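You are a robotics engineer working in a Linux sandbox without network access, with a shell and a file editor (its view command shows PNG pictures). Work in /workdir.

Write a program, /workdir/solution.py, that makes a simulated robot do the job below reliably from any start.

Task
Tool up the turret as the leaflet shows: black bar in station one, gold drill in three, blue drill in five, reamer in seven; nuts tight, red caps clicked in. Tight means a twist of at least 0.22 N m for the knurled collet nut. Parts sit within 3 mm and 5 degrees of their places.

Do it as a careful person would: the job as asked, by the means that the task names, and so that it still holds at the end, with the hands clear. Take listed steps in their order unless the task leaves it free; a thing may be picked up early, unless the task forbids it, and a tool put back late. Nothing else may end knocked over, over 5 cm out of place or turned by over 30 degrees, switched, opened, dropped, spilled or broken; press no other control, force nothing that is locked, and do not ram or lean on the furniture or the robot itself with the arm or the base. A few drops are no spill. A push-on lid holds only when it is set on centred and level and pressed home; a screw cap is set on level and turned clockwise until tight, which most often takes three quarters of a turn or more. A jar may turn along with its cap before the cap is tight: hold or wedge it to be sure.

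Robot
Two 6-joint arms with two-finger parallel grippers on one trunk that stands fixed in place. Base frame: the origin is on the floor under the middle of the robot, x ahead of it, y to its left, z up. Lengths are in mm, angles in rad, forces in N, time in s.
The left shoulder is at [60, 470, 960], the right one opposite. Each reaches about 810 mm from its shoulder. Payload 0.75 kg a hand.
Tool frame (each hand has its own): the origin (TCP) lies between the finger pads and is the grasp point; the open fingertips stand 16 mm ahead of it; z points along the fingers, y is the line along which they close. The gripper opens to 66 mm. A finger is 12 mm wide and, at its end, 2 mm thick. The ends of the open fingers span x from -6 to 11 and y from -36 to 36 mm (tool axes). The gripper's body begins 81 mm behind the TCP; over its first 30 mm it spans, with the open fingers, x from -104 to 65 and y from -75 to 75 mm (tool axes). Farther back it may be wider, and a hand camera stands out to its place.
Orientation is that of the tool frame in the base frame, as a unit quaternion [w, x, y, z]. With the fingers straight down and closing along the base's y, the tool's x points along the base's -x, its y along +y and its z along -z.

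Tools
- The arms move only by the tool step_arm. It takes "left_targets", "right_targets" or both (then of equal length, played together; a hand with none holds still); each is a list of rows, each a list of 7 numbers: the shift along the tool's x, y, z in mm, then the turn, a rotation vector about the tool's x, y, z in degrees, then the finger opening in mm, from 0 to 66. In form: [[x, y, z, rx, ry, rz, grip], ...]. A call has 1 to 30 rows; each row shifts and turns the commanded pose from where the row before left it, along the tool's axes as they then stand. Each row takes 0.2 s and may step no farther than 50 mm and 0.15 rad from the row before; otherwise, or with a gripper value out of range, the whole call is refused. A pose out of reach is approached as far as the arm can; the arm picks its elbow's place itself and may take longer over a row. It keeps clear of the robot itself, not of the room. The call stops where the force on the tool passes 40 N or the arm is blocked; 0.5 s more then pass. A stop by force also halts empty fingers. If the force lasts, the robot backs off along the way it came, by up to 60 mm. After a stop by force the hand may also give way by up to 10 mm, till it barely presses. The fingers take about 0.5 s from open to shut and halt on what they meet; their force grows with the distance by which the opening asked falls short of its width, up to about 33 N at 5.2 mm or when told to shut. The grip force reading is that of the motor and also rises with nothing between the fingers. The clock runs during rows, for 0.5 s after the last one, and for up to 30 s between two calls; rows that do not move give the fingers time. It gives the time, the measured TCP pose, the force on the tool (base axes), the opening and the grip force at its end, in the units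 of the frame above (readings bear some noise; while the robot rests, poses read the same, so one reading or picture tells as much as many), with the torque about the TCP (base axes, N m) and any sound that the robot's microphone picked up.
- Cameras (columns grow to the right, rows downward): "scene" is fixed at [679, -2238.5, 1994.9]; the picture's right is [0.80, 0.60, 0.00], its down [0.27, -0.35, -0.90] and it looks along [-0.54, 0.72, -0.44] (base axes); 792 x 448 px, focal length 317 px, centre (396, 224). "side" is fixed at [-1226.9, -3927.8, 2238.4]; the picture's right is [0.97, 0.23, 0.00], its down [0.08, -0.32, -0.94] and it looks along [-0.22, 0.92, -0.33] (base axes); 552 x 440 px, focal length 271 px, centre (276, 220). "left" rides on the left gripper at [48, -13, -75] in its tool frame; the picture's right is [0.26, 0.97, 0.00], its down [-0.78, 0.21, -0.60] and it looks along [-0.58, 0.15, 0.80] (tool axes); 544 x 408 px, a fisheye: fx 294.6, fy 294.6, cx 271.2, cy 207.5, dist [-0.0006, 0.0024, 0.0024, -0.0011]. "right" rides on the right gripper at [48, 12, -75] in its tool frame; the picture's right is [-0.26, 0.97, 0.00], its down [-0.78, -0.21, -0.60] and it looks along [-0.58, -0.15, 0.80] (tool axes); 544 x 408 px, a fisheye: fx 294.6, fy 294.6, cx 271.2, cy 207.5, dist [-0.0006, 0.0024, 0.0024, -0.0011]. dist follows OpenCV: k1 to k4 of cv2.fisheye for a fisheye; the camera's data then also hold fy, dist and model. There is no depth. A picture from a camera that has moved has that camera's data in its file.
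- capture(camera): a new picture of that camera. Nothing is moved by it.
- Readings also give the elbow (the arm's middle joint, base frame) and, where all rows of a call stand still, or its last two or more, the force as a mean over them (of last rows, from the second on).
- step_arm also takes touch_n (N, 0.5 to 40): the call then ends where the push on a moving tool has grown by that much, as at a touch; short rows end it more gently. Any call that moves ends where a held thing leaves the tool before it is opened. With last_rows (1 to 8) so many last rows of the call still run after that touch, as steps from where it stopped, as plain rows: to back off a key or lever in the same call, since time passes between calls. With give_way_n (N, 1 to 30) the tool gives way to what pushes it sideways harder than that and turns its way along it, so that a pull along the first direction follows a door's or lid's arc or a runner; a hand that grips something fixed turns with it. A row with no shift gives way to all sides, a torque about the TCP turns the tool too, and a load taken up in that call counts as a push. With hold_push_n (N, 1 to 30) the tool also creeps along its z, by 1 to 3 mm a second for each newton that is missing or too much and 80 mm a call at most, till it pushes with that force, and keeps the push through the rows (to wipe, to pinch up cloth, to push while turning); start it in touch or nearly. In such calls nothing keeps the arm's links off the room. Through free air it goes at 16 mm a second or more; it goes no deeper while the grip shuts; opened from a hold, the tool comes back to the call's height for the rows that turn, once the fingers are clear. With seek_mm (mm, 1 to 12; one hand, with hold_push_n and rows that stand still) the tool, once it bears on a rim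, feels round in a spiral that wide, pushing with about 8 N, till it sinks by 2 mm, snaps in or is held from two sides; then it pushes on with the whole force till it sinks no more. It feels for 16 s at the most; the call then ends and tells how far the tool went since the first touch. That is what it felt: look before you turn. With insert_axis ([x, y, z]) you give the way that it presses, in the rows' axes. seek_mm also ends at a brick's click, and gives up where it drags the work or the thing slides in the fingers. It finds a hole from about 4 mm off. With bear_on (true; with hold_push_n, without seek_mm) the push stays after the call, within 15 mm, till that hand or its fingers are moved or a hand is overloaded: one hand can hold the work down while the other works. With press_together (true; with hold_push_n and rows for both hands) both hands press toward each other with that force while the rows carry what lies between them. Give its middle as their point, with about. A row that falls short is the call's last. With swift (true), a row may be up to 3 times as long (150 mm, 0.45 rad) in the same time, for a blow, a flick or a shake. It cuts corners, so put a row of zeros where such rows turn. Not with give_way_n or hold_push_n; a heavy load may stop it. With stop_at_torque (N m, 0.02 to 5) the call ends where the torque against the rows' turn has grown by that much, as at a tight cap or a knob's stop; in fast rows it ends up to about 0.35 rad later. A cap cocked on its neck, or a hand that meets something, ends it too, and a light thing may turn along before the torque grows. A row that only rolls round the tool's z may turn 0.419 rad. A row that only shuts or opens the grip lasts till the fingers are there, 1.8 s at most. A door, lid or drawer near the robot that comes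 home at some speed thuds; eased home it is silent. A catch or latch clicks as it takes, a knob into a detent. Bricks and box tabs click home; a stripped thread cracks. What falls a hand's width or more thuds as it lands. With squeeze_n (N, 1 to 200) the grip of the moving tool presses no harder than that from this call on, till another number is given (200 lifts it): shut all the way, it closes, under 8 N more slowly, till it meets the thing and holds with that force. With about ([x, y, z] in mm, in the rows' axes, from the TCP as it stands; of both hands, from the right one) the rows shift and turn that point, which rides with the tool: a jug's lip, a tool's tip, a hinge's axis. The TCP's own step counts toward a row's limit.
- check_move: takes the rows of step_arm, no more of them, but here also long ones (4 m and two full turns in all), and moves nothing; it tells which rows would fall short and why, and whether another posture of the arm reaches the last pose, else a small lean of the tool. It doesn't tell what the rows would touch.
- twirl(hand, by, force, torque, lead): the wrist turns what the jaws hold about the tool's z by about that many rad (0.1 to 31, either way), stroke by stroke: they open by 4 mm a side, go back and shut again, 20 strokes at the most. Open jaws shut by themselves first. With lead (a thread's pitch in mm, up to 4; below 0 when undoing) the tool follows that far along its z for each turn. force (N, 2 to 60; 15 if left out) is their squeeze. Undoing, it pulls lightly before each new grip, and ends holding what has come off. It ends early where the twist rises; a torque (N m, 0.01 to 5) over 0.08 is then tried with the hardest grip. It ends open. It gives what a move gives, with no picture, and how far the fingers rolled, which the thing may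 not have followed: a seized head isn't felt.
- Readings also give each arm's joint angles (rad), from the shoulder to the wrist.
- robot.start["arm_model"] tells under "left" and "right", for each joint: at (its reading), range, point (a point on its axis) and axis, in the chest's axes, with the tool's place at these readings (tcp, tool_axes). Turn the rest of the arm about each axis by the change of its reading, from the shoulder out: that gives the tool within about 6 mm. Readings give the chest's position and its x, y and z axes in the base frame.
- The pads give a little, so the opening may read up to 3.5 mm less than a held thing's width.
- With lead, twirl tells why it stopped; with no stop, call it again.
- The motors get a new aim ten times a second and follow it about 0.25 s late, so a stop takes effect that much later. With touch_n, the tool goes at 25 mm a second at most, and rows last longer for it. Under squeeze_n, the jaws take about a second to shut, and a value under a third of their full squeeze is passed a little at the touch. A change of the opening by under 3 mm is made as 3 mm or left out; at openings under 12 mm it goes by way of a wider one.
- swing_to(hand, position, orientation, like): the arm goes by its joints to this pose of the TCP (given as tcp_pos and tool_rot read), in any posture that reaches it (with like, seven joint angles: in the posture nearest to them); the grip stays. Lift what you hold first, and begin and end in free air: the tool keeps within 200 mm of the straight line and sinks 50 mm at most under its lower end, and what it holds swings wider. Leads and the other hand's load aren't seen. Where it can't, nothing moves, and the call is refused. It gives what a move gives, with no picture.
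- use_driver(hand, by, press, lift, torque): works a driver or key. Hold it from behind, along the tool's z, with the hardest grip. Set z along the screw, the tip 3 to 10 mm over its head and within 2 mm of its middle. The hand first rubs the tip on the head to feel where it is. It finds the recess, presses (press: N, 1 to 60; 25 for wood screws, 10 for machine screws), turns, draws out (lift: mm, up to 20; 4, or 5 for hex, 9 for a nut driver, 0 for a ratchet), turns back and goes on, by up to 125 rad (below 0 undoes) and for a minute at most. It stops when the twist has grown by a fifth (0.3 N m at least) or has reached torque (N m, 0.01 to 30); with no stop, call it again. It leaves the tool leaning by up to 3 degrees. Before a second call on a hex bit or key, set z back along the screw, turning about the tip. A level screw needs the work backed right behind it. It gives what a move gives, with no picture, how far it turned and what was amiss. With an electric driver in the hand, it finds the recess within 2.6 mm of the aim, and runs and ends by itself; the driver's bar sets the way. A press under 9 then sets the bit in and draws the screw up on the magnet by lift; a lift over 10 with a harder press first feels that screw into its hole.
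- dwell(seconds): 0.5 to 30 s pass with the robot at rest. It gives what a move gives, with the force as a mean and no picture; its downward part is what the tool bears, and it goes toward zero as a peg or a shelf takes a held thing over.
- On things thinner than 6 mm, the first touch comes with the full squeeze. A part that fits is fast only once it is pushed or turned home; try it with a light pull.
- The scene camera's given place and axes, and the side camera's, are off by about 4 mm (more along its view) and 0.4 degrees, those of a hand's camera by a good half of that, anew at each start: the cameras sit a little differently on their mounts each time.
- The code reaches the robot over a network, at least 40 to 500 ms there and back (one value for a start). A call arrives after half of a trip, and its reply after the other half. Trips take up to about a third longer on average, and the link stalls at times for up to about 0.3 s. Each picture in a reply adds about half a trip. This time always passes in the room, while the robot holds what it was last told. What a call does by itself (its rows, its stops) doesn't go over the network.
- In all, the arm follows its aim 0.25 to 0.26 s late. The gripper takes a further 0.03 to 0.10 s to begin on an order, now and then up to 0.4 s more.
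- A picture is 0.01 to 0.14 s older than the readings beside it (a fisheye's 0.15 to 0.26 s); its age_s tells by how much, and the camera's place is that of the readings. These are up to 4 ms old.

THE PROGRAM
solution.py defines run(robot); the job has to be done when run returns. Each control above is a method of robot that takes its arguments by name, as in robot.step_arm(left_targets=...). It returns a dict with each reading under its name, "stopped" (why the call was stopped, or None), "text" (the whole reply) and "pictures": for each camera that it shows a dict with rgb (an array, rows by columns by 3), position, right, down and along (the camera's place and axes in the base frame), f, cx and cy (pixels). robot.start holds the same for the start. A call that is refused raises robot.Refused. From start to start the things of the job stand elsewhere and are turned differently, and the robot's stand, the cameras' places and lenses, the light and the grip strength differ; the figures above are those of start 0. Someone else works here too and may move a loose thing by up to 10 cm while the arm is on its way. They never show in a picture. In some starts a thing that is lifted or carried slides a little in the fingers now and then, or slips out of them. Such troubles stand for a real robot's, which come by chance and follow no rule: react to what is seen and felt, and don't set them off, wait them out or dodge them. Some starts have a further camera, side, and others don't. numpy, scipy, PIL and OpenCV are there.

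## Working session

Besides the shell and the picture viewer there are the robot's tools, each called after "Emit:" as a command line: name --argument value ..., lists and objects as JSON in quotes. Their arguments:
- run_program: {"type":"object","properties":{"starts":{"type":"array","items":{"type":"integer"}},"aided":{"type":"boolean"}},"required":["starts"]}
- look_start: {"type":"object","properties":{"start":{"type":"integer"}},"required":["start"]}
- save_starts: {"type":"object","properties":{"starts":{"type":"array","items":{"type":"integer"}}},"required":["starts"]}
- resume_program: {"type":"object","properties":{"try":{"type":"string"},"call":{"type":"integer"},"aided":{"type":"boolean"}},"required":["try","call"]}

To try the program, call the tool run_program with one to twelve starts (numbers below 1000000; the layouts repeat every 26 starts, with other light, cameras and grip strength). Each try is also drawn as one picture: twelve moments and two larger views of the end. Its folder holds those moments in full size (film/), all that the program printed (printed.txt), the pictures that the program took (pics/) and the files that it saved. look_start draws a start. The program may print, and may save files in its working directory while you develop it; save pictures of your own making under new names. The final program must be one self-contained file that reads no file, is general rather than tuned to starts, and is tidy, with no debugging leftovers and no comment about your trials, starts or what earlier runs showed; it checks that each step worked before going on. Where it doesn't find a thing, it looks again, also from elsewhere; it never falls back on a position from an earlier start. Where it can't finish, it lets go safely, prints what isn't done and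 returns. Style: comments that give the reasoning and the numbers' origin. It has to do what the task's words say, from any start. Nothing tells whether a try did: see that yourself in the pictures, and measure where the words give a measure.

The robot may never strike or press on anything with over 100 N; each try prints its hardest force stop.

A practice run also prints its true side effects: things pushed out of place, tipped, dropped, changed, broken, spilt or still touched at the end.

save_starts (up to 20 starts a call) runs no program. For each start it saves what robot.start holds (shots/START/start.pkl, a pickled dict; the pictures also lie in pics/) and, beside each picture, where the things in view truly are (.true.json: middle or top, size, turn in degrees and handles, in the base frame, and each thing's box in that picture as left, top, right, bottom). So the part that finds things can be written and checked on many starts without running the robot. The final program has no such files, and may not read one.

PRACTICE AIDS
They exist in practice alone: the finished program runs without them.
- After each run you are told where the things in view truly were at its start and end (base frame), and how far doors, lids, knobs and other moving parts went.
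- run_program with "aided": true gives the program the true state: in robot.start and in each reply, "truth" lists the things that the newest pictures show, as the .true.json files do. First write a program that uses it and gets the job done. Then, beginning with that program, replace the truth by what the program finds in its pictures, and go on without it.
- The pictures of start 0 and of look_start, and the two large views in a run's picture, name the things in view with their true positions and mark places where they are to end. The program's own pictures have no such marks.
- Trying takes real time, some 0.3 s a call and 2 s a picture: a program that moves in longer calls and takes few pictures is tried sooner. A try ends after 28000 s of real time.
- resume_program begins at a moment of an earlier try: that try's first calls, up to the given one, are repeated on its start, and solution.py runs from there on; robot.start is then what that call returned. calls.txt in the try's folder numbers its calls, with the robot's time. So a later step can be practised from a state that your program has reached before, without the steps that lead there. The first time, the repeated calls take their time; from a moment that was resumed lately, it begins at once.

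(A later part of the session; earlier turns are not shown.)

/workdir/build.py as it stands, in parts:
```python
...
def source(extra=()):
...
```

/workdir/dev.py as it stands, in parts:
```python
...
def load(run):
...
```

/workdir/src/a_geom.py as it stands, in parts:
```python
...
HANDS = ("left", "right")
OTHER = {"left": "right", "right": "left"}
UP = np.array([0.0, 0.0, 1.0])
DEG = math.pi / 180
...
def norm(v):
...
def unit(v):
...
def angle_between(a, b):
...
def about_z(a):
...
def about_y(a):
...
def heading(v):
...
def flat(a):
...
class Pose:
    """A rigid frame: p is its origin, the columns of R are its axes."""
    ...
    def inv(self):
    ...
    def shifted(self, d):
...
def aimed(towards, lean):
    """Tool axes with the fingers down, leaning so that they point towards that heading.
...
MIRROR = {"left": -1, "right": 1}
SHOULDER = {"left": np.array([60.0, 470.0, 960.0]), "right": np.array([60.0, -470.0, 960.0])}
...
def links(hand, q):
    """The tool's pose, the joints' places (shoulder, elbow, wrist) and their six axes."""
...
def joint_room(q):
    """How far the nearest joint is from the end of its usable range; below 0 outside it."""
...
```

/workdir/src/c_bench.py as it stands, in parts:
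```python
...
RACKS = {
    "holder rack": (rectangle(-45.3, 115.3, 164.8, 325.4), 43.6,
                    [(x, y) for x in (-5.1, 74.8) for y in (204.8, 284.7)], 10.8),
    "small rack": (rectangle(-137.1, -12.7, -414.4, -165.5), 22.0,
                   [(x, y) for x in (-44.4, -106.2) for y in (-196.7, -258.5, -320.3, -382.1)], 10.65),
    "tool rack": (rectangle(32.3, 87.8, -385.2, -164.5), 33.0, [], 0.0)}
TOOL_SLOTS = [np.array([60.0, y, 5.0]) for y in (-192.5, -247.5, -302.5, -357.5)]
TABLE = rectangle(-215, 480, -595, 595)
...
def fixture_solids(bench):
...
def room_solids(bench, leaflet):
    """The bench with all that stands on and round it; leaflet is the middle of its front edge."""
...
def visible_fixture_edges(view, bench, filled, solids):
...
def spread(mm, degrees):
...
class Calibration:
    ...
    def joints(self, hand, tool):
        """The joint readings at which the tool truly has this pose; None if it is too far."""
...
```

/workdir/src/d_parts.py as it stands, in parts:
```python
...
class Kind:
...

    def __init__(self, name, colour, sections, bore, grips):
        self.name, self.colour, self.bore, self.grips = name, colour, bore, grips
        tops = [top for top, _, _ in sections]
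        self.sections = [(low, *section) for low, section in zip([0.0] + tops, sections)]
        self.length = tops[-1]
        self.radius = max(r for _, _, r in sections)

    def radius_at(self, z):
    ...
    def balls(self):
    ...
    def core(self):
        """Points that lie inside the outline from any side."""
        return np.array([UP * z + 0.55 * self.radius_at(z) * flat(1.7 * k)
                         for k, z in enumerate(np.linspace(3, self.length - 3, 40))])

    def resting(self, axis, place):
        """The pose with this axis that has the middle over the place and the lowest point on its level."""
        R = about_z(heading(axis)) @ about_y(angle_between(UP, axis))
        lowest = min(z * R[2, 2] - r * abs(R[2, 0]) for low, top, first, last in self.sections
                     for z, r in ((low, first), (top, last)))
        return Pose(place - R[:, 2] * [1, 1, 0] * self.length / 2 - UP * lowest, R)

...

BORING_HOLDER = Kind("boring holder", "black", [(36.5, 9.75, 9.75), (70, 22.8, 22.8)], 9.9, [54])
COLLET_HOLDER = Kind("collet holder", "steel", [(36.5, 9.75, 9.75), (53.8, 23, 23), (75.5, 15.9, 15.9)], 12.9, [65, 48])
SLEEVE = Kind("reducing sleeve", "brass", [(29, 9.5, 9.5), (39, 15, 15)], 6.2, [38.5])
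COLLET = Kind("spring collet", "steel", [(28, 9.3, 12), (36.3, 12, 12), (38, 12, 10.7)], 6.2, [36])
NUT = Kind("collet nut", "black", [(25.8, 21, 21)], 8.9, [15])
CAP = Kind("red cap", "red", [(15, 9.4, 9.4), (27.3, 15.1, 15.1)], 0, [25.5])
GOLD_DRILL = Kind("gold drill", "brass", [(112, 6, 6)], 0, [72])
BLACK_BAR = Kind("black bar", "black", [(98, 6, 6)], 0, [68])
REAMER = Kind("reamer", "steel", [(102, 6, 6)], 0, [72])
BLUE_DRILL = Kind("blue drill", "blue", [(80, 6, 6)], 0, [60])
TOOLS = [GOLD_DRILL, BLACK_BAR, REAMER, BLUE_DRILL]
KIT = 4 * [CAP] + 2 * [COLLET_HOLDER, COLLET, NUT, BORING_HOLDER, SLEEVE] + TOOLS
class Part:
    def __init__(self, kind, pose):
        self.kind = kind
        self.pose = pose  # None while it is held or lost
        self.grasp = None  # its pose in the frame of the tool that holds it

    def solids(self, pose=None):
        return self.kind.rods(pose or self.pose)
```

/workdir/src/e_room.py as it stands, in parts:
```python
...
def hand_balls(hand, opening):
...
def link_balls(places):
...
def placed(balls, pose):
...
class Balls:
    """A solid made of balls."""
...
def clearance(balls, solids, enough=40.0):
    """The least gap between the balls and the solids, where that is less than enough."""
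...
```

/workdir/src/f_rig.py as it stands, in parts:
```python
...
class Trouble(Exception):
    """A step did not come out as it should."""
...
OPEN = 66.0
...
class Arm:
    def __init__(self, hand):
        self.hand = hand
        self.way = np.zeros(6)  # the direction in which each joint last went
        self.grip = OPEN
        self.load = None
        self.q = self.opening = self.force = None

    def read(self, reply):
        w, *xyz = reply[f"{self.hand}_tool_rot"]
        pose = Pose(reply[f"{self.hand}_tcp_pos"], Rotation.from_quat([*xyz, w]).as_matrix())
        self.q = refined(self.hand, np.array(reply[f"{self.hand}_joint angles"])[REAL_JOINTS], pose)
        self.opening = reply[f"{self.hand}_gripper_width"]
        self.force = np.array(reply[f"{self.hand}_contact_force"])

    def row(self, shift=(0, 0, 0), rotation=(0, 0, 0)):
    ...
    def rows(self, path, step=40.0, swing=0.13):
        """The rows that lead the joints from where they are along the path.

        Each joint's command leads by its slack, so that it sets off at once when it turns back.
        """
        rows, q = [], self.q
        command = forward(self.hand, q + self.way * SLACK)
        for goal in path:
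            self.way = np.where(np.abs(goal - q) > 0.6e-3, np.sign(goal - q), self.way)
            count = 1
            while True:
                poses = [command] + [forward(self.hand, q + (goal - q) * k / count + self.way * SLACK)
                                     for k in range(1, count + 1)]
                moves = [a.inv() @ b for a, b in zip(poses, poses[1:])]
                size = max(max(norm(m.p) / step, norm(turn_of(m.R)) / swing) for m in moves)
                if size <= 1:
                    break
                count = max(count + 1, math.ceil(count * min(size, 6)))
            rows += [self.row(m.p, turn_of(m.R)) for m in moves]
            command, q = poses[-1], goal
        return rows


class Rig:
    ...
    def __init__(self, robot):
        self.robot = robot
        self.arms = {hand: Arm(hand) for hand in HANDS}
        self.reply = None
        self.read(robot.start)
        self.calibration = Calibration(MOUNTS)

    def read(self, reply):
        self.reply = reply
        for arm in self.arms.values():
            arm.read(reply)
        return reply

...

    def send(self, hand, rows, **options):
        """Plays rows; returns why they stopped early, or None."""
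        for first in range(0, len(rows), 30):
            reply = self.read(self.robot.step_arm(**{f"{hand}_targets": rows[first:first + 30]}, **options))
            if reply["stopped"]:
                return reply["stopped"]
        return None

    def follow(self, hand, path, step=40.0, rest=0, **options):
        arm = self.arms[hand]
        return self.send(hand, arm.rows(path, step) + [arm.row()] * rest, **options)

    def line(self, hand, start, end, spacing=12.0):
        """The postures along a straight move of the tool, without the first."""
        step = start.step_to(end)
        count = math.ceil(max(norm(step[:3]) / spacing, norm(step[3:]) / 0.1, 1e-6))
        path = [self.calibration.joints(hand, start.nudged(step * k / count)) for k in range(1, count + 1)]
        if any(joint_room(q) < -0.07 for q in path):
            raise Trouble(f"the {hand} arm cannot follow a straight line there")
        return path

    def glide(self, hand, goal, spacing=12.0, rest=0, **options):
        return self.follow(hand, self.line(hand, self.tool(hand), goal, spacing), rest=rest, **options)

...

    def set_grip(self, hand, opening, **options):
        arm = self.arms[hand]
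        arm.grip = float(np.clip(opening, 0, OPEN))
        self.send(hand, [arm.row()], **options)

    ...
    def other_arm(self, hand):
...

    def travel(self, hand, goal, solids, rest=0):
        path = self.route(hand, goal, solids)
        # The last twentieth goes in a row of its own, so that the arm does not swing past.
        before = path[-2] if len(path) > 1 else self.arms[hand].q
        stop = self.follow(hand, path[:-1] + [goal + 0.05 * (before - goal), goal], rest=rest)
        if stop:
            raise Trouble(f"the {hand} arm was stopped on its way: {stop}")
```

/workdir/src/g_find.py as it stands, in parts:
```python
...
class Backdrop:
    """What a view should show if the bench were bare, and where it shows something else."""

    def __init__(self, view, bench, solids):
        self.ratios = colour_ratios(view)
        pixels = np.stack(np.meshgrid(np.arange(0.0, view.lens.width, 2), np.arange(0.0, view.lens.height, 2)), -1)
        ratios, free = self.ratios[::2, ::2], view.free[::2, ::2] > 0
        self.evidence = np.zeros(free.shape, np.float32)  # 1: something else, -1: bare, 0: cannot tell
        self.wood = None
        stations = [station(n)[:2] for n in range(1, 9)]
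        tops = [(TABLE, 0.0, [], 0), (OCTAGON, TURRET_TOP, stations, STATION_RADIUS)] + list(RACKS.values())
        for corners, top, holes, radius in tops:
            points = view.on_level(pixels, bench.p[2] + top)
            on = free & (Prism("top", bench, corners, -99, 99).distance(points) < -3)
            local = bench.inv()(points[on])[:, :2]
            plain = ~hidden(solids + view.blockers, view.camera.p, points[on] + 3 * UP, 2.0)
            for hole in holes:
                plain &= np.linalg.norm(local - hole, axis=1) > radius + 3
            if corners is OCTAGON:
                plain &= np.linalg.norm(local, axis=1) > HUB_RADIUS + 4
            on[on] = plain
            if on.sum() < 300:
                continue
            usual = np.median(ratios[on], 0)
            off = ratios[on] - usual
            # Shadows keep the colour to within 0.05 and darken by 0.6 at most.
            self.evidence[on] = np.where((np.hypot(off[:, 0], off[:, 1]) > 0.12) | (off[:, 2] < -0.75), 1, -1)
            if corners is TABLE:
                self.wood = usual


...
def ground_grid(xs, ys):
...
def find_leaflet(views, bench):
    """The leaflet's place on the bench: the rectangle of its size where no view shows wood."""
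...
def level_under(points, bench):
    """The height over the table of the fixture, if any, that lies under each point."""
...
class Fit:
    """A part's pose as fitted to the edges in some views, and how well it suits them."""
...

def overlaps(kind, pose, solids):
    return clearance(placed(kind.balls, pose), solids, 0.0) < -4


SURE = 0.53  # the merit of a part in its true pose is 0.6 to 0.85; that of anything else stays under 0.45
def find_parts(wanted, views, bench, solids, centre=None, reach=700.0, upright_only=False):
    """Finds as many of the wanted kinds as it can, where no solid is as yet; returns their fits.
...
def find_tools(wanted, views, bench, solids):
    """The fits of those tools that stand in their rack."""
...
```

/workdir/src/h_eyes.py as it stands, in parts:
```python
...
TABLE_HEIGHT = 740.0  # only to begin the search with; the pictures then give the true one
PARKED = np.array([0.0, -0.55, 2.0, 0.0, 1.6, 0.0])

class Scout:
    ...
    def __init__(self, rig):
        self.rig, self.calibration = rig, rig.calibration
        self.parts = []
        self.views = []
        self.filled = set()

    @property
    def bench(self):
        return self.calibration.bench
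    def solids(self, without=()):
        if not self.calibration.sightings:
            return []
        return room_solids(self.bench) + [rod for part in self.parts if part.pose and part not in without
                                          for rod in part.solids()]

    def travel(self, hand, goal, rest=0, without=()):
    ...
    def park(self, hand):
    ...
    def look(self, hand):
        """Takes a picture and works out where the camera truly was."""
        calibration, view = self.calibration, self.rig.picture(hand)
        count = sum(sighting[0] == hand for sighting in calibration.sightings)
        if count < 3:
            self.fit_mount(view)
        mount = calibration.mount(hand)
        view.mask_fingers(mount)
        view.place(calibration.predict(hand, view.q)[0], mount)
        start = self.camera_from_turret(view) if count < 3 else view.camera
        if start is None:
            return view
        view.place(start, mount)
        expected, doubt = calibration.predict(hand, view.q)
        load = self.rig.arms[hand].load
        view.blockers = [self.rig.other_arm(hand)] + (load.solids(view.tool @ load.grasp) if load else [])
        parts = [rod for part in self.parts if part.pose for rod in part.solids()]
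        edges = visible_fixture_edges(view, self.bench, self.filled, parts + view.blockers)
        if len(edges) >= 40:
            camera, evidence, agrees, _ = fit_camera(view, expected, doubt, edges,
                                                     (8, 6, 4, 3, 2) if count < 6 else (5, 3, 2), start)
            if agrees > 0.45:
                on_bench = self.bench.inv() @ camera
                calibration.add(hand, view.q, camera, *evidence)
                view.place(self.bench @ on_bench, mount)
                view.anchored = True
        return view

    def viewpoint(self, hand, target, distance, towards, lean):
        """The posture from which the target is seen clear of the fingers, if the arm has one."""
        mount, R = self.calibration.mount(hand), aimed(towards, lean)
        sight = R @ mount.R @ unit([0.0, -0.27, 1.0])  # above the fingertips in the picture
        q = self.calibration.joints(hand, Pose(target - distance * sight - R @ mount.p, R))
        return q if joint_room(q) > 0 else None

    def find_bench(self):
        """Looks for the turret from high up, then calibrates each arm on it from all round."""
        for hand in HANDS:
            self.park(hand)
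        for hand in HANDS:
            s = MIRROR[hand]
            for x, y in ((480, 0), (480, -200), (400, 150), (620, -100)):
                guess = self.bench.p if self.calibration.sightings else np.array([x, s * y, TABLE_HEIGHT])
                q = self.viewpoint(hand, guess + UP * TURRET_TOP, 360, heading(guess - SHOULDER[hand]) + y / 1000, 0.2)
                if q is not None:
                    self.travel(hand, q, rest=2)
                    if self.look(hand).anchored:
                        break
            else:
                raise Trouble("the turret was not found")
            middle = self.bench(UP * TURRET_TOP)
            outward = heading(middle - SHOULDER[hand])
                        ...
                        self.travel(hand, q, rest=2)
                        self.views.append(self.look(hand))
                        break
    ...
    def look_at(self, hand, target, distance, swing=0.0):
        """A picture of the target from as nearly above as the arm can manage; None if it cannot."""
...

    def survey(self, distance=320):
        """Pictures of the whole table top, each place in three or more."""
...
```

```bash
cd /workdir && python3 - <<'E'
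s=open('src/d_parts.py').read()
s=s.replace('''    def __init__(self, name, colour, sections, bore, grips):
        self.name, self.colour, self.bore, self.grips = name, colour, bore, grips
''','''    def __init__(self, name, colour, sections, bore, grips, coloured_from=0.0):
        self.name, self.colour, self.coloured_from, self.bore, self.grips = name, colour, coloured_from, bore, grips
''').replace("np.linspace(3, self.length - 3, 40)","np.linspace(self.coloured_from + 3, self.length - 3, 40)")
s=s.replace("9.9, [54])","9.9, [54], coloured_from=36.5)")
s=s.replace("[(15, 9.4, 9.4), (27.3, 15.1, 15.1)], 0, [25.5])","[(14.5, 9.0, 9.4), (26, 15.2, 15.2), (27.6, 15.2, 13.5)], 0, [25.5])")
s=s.replace("[(112, 6, 6)], 0, [72]","[(112, 6, 6)], 0, [52, 74]").replace("[(98, 6, 6)], 0, [68]","[(98, 6, 6)], 0, [52, 70]").replace("[(102, 6, 6)], 0, [72]","[(102, 6, 6)], 0, [52, 74]").replace("[(80, 6, 6)], 0, [60]","[(80, 6, 6)], 0, [52, 68]")
s=s.replace('''        self.grasp = None  # its pose in the frame of the tool that holds it
''','''        self.grasp = None  # its pose in the frame of the tool that holds it
        self.step = None  # the step of the job that it has been fitted in

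    @property
    def middle(self):
        return self.pose(UP * self.kind.length / 2)
''')
open('src/d_parts.py','w').write(s)

s=open('src/g_find.py').read()
s=s.replace('''def overlaps(kind, pose, solids):
    return clearance(placed(kind.balls, pose), solids, 0.0) < -4
''','''def overlaps(kind, pose, solids):
    """Whether the part would run through another one."""
    return clearance(placed(kind.balls, pose), [solid for solid in solids if isinstance(solid, Rod)], 0.0) < -4
''')
s=s.replace('''    def __init__(self, view, bench, solids):
        self.ratios''','''    def __init__(self, view, bench, solids, wood=None):
        self.ratios''').replace("        self.wood = None\n","        self.wood = wood  # the table's colour; the one handed in is for views that show too little of it\n")
s=s.replace('''            if corners is TABLE:
                self.wood = usual''','''            if corners is TABLE and (wood is None or (on.sum() > 1500 and norm((usual - wood)[:2]) < 0.1)):
                self.wood = usual''')
open('src/g_find.py','w').write(s)

s=open('src/f_rig.py').read()
s=s.replace('''        self.load = None
        self.q = self.opening = self.force = None
''','''        self.load = None
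        self.aim = None  # while it presses on something: the posture that its command stands for
        self.q = self.opening = self.force = self.moment = None
''').replace('''        self.force = np.array(reply[f"{self.hand}_contact_force"])
''','''        self.force, self.moment = (np.array(reply[f"{self.hand}_{name}"]) for name in ("contact_force", "moment"))
''').replace("        rows, q = [], self.q\n","        rows, q = [], self.q if self.aim is None else self.aim\n")
s=s.replace('''        self.reply = None
        self.read''','''        self.reply = None
        self.clicks = 0
        self.read''').replace('''        self.reply = reply
''','''        self.reply = reply
        self.clicks += any(sound in str(reply.get("heard")) for sound in ("snap", "click"))
''')
a=s.index("    def send(");b=s.index("    def line(")
s=s[:a]+'''    def send(self, hand, rows, **options):
        for first in range(0, len(rows), 30):
            reply = self.read(self.robot.step_arm(**{f"{hand}_targets": rows[first:first + 30]}, **options))
            if reply["stopped"]:
                self.arms[hand].aim = None
                raise Trouble(f"the {hand} arm was {reply['stopped']}")

    def follow(self, hand, path, step=40.0, rest=0, pressing=False):
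        """Leads the arm along a path of postures.

        In free air the next move starts from where this one truly ends, which makes up for sag
        and friction. Against a thing that would pile up the push, so there it starts from the aim.
        """
        arm = self.arms[hand]
        self.send(hand, arm.rows(path, step) + [arm.row()] * rest)
        arm.aim = path[-1] if pressing else None

'''+s[b:]
a=s.index("    def glide(");b=s.index("    def set_grip(")
s=s[:a]+'''    def glide(self, hand, goal, spacing=12.0, rest=0, pressing=False):
        arm = self.arms[hand]
        start = self.calibration.tool(hand, arm.q if arm.aim is None else arm.aim)
        self.follow(hand, self.line(hand, start, goal, spacing), rest=rest, pressing=pressing)

    def settle(self, hand, goal, point, within=(0.8, 1.5), tries=6):
        """Brings a point of the tool to its place in the goal pose, within so much (level, in height).

        The joints stick and slip, so each try ends a little differently; returns the last miss.
        """
        for attempt in range(tries + 1):
            before = self.tool(hand)(point)
            miss = before - goal(point)
            if attempt == tries or (norm(miss[:2]) < within[0] + 0.1 * attempt and abs(miss[2]) < within[1] + 0.2 * attempt):
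                return miss
            self.glide(hand, goal, rest=1, pressing=True)
            if attempt and norm(miss) > 4 and norm(self.tool(hand)(point) - before) < 0.15 * norm(miss):
                raise Trouble(f"something is in the way of the {hand} hand")
            self.arms[hand].aim = None

'''+s[b:]
s=s.replace('''        stop = self.follow(hand, path[:-1] + [goal + 0.05 * (before - goal), goal], rest=rest)
        if stop:
            raise Trouble(f"the {hand} arm was stopped on its way: {stop}")
''','''        self.follow(hand, path[:-1] + [goal + 0.05 * (before - goal), goal], rest=rest)
''').replace('''    def travel(self, hand, goal, solids, rest=0):
''','''    def travel(self, hand, goal, solids, rest=0):
        if joint_room(goal) < -0.07:
            raise Trouble(f"the {hand} arm does not reach there")
''')
open('src/f_rig.py','w').write(s)

s=open('src/h_eyes.py').read()
s=s.replace('''        self.views = []
        self.filled = set()
''','''        self.filled = set()
        self.leaflet = Pose([190.0, 0, 0])  # until it is found: the hands keep high till then
        self.wood = {hand: None for hand in HANDS}
''').replace('''        return room_solids(self.bench) + [rod for part in self.parts if part.pose and part not in without
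                                          for rod in part.solids()]''','''        return room_solids(self.bench, self.leaflet) + [
            rod for part in self.parts if part.pose and part not in without for rod in part.solids()]''')
s=s.replace('''        view.blockers = [self.rig.other_arm(hand)] + (load.solids(view.tool @ load.grasp) if load else [])
        parts = [rod for part in self.parts if part.pose for rod in part.solids()]
        edges = visible_fixture_edges(view, self.bench, self.filled, parts + view.blockers)
''','''        held = load.solids(view.tool @ load.grasp) if load else []
        view.blockers = [Balls("other arm", self.rig.balls(OTHER[hand]))]
        parts = [rod for part in self.parts if part.pose for rod in part.solids()]
        edges = visible_fixture_edges(view, self.bench, self.filled, parts + held + view.blockers)
''').replace('''                view.anchored = True
        return view
''','''                view.anchored = True
        view.backdrop = Backdrop(view, self.bench, room_solids(self.bench, self.leaflet) + held, self.wood[hand])
        self.wood[hand] = view.backdrop.wood
        return view

    def for_arm(self, view, pose):
        """A pose seen in a view, as the arm's readings would have it: what they are still off by drops out."""
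        return self.calibration.tool(view.hand, view.q) @ view.tool.inv() @ pose
''').replace("self.views.append(self.look(hand))","self.look(hand)")
a=s.index("    def survey(")
s=s[:a]+'''    def survey(self, distance, swing):
        """Pictures of the whole table top, each place in three or more."""
        views = []
        for hand in HANDS:
            self.park(OTHER[hand])
            for row, y in enumerate((460, 280, 100)):
                for x in (-130, 30, 190)[::(-1) ** row]:
                    target = self.bench([x, -MIRROR[hand] * y, 0])
                    views.append(self.look_at(hand, target, distance, MIRROR[hand] * swing))
        return [view for view in views if view]

    def take_stock(self, gone=0):
        """Finds the leaflet and all the parts that are not fitted yet; gone are known to be lost."""
        fitted, views = [part for part in self.parts if part.step], []
        for distance, swing in ((320, 0.0), (270, 0.5), (250, -0.5)):
            views += self.survey(distance, swing)
            for view in views:
                view.backdrop = Backdrop(view, self.bench, fixture_solids(self.bench), self.wood[view.hand])
            self.leaflet = find_leaflet(views, self.bench)
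            self.parts = list(fitted)
            for view in views:
                view.backdrop = Backdrop(view, self.bench, self.solids(), self.wood[view.hand])
            self.enter(find_tools([kind for kind in self.missing() if kind in TOOLS], views, self.bench, self.solids()))
            self.enter(find_parts(self.missing(), views, self.bench, self.solids()))
            if len(self.missing()) <= gone:
                break

    def missing(self):
        kinds = list(KIT)
        for part in self.parts:
            kinds.remove(part.kind)
        return kinds

    def enter(self, fits):
        for fit in fits:
            self.parts.append(Part(fit.kind, self.at_rest(fit).pose))

    def at_rest(self, fit):
        """A part that seems to stand upright on a level surface does so exactly: fits it once more."""
        level = self.bench.p[2] + float(level_under(fit.pose.p[None], self.bench)[0])
        if angle_between(fit.pose.R[:, 2], UP) > 7 * DEG or abs(fit.pose.p[2] - level) > 2.5:
            return fit
        return Fit(fit.kind, Pose([*fit.middle[:2], level]), STANDING, fit.views, fit.solids, (3, 2))
'''
s=s.replace('''PARKED = ''','''STANDING = np.diag(spread([2.5, 2.5, 0.3], 0.1) ** 2)
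PARKED = ''')
open('src/h_eyes.py','w').write(s)
E
cat > src/i_plan.py <<'E'


# ---------------------------------------------------------------------------- choosing a grasp
BACK_OFF = 42.0  # from this far back along the fingers the hand has the part in view and is clear
LEG_COST = 7.0  # what setting a part down on the way and taking it anew counts against a plan


class Hold:
    """A way to hold a part: the hand, its lean against the part's axis and the height gripped.

    pad is the point of the tool that is put on the axis, 6 mm short of the fingertips as a rule.
    """

    def __init__(self, hand, lean, height, depth=10.0):
        self.hand, self.lean, self.height, self.pad = hand, lean, height, np.array([3.5, 0.0, depth])
        self.key = (hand, round(lean, 3), round(height, 1), round(depth, 1))

    @staticmethod
    def of(hand, grasp):
        """The hold that a part has with this pose in the tool."""
        axis = grasp.R[:, 2]
        height = (np.array([3.5, 0.0, 10.0]) - grasp.p) @ axis
        hold = Hold(hand, math.atan2(-axis[0], -axis[2]), height)
        hold.pad = grasp(UP * height)
        return hold

    def tool(self, pose, spin):
        """The tool's pose on a part, coming at it from the side that spin gives."""
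        R = aimed(spin, self.lean)
        return pose @ Pose(UP * self.height - R @ self.pad, R)


class Site:
    """A place where a part rests or is to rest, and how far it has to be lifted to come free."""

    def __init__(self, pose, lift, solids):
        # A turned part looks the same from all sides. With its x axis in the upright plane, the
        # spins 0 and pi are those at which the fingers close level.
        axis = pose.R[:, 2]
        self.pose = Pose(pose.p, about_z(heading(axis)) @ about_y(angle_between(UP, axis)))
        self.lift, self.solids = lift, solids
        self.options = {}

    def nearby(self, reach):
        return [solid for solid in self.solids if norm(solid.centre - self.pose.p) < solid.reach + reach]


def backed_off(tool, distance=BACK_OFF):
    return tool.shifted(-distance * tool.R[:, 2])


def jaw_rooms(kind, height):
    """Openings for coming at a part: with 8 mm to spare on each side, or 4 where it is crowded."""
    width = 2 * kind.radius_at(height)
    return [min(OPEN, width + 16), width + 8]


def strain(q):
    """What speaks against a posture: a straight elbow or wrist, and joints near their ends."""
    return (max(0.0, 0.9 - q[2]) * 8 + max(0.0, 0.6 - q[4]) * 10 + 0.8 * abs(q[3])
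            + max(0.0, 0.25 - joint_room(q)) * 10)


class Approach:
    """How a hand comes at a site: from which side, and with the jaws how far open."""

    def __init__(self, cost, spin, opening):
        self.cost, self.spin, self.opening = cost, spin, opening


def postures_for(rig, hand, poses):
    """The postures for poses that follow each other, or None if the arm cannot take them all."""
    postures = []
    for pose in poses:
        q = rig.calibration.joints(hand, pose)
        if joint_room(q) <= 0 or (postures and np.abs(q - postures[0]).max() > 0.9):
            return None
        postures.append(q)
    return postures


def best_approach(rig, kind, hold, site):
    """The best way to come at a site with this hold, or None."""
    if hold.key in site.options:
        return site.options[hold.key]
    hand, reachable = hold.hand, []
    outward = unit(site.pose.p - SHOULDER[hand])
    for spin in np.arange(0, 360, 10) * DEG:
        tool = hold.tool(site.pose, spin)
        if tool.R[2, 2] > 0.05 or abs(tool.R[2, 1]) > 0.55 or tool.R[:, 2] @ outward < -0.55:
            continue
        poses = [tool, tool.shifted(UP * site.lift), backed_off(tool)]
        postures = postures_for(rig, hand, poses)
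        if postures:
            reachable.append((max(strain(q) for q in postures) + 4 * abs(tool.R[2, 1]), spin, poses, postures))
    best, solids = None, site.nearby(330)
    for effort, spin, (tool, lifted, back), postures in sorted(reachable, key=lambda option: option[0]):
        for rank, opening in enumerate(jaw_rooms(kind, hold.height)):
            cost, own = effort + 4 * rank, hand_balls(hand, opening)
            if (best and cost >= best.cost) or clearance(placed(own, tool), solids, 1.0) < 0.5:
                continue
            # The fingertips end just over what the part stands on; the room to the sides is what counts.
            swept = [tool.shifted(6 * UP), backed_off(tool, BACK_OFF / 2), back, tool.shifted(UP * site.lift / 2), lifted]
            arm = link_balls(links(hand, postures[0])[1])
            gap = clearance(np.vstack([placed(own, pose) for pose in swept] + [arm]), solids, 7.0)
            cost += 2.5 * (7.0 - gap)
            if gap > 1.0 and (best is None or cost < best.cost):
                best = Approach(cost, spin, opening)
    site.options[hold.key] = best
    return best


class Leg:
    """One carry: a hold that suits both the site it starts from and the one it ends at."""

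    def __init__(self, cost, hold, source, target, taking):
        self.cost, self.hold, self.source, self.target, self.taking = cost, hold, source, target, taking


@lru_cache(maxsize=None)
def holds_of(kind):
    """All holds with what speaks against each, best first.

    At a lean of about 30 degrees the camera sees both the part's foot and the hole under it. The
    grip by the very tips is for thin things that lie flat.
    """
    holds = [(abs(lean - 30) * 3 * DEG + 4 * (lean < 10) + 2 * rank + 5 * (depth > 10), Hold(hand, lean * DEG, height, depth))
             for lean in range(-150, 151, 10) for rank, height in enumerate(kind.grips) for hand in HANDS
             for depth in ((10.0, 13.2) if kind in TOOLS else (10.0,))]
    return sorted(holds, key=lambda pair: pair[0])


def best_leg(rig, kind, source, target, limit=math.inf):
    """The best single carry between two sites that costs less than the limit, or None."""
    best = None
    for cost, hold in holds_of(kind):
        if cost >= limit:
            break
        # The site that has been asked about more often has the answer at hand.
        first, second = sorted((source, target), key=lambda site: -len(site.options))
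        one = best_approach(rig, kind, hold, first)
        two = one and cost + one.cost < limit and best_approach(rig, kind, hold, second)
        if two and cost + one.cost + two.cost < limit:
            limit = cost + one.cost + two.cost
            best = Leg(limit, hold, source, target, source.options[hold.key])
    return best


def free_places(bench, solids, room, lying):
    """Level places with that much room round them, well apart, those nearest to both arms first."""
    points = bench(ground_grid(np.arange(-180, 200, 10.0), np.arange(-540, 541, 10.0))).reshape(-1, 3)
    level = level_under(points, bench)
    points[:, 2] += level
    ring = np.array([flat(a) for a in np.arange(8) * math.pi / 4])
    good = (level_under(points[:, None] + 24 * ring, bench) == level[:, None]).all(1) & (level < (1 if lying else 50))
    for _, _, holes, radius in RACKS.values():
        for hole in holes:
            good &= np.linalg.norm((points - bench([*hole, 0]))[:, :2], axis=1) > radius + 22
    for solid in solids:
        for height in (12.0, 45.0):
            under = isinstance(solid, Prism) and solid.name in ("table", *RACKS)
            good &= (solid.distance(points + UP * height) > room) | (under and solid.high <= level)
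    points, places = points[good], []
    while len(points):
        farthest = np.max([np.linalg.norm(points - shoulder, axis=1) for shoulder in SHOULDER.values()], 0)
        places.append(points[farthest.argmin()])
        points = points[np.linalg.norm(points - places[-1], axis=1) > 75]
    return places


def rests(kind, bench, solids, lying):
    """Sites where the part can be set down on the way."""
    if lying:
        return [Site(kind.resting(kind.lying_axis(a * DEG), place), 30, solids)
                for place in free_places(bench, solids, kind.length / 2 + 22, True)[:9] for a in range(0, 360, 30)]
    if kind in TOOLS:
        slots = [bench @ Pose(slot) for slot in TOOL_SLOTS]
        return [Site(pose, 45, solids) for pose in slots if not overlaps(kind, pose, solids)]
    return [Site(Pose(place), 25, solids) for place in free_places(bench, solids, kind.radius + 20, False)[:10]]


def first_leg(rig, kind, source, target, bench, limit=math.inf):
    """The first carry of the best way from source to target, and the whole way's cost; or None.

    Where no one hold suits both sites, the part is set down on the way: upright to change hands,
    lying to be turned round or over.
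    """
    leg = best_leg(rig, kind, source, target, limit)
    best = leg and (leg.cost, leg)

    def bound():
        return best[0] if best else limit

    if bound() < LEG_COST + 2 or not any(best_approach(rig, kind, hold, source) for _, hold in holds_of(kind)):
        return best
    standing = rests(kind, bench, source.solids, False)
    onward = {site: best_leg(rig, kind, site, target, bound() - LEG_COST) for site in standing}
    for site in standing:
        leg = onward[site] and best_leg(rig, kind, source, site, bound() - LEG_COST - onward[site].cost)
        if leg:
            best = leg.cost + LEG_COST + onward[site].cost, leg
    if bound() < 25 or angle_between(source.pose.R[:, 2], UP) < 30 * DEG:
        return best
    standing = sorted((site for site in standing if onward[site]), key=lambda site: onward[site].cost)[:3]
    for site in rests(kind, bench, source.solids, True):
        leg = best_leg(rig, kind, source, site, bound() - LEG_COST - 2)
        for end, rest in [(target, 0.0)] + [(via, LEG_COST + onward[via].cost) for via in standing] if leg else []:
            second = best_leg(rig, kind, site, end, bound() - LEG_COST - leg.cost - rest)
            if second:
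                best = leg.cost + LEG_COST + second.cost + rest, leg
    return best
E
python3 - <<'E'
s=open('/workdir/src/d_parts.py').read()
s=s.replace('''    def resting(self, axis, place):''','''    def lying_axis(self, towards):
        """The axis of the part as it lies on its side, with its top end towards that heading."""
        slants = np.arange(50, 111) * DEG
        heights = [self.resting(about_y(a)[:, 2], np.zeros(3))(UP * self.balance)[2] for a in slants]
        return about_z(towards) @ about_y(slants[np.argmin(heights)])[:, 2]

    @cached_property
    def balance(self):
        """The height of its centre of mass."""
        return np.average([(low + top) / 2 for low, top, _, _ in self.sections],
                          weights=[(top - low) * (first + last) ** 2 for low, top, first, last in self.sections])

    def resting(self, axis, place):''')
open('/workdir/src/d_parts.py','w').write(s)
E
python3 - <<'E'
import sys;sys.path.insert(0,'/workdir')
from dev import *
for k in (BORING_HOLDER,COLLET_HOLDER,SLEEVE,COLLET,NUT,CAP,REAMER):
    print(k.name,k.balance,angle_between(k.lying_axis(0),UP)/DEG,np.array([k.resting(about_y(a*DEG)[:,2],np.zeros(3))(UP*k.balance)[2] for a in range(50,111,5)]).round(1))
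E
```

```text
boring holder 47.43502709286234 90.0 [38.  35.2 32.2 28.9 25.4 24.9 24.4 23.7 22.8 24.7 26.4 27.9 29.1]
collet holder 45.90324961055757 90.0 [37.  34.3 31.4 28.2 24.9 24.7 24.3 23.7 23.  23.6 24.  24.3 25.1]
reducing sleeve 23.51433047408701 79.0 [22.4 21.3 20.  18.5 17.  15.3 13.8 14.5 15.  16.3 17.5 18.5 19.4]
spring collet 19.83061541887024 85.0 [19.9 19.  18.  16.8 15.5 14.1 12.6 11.2 12.  13.4 14.7 15.9 16.9]
collet nut 12.9 90.0 [24.4 24.6 24.6 24.5 24.1 23.6 22.9 22.  21.  22.  22.9 23.6 24.1]
red cap 16.97579447689403 67.0 [17.8 17.1 16.3 15.3 15.1 15.3 15.4 15.4 15.2 15.9 16.5 17.  17.4]
reamer 51.0 90.0 [37.4 34.2 30.7 27.  23.1 19.  14.8 10.4  6.  10.4 14.8 19.  23.1]
```

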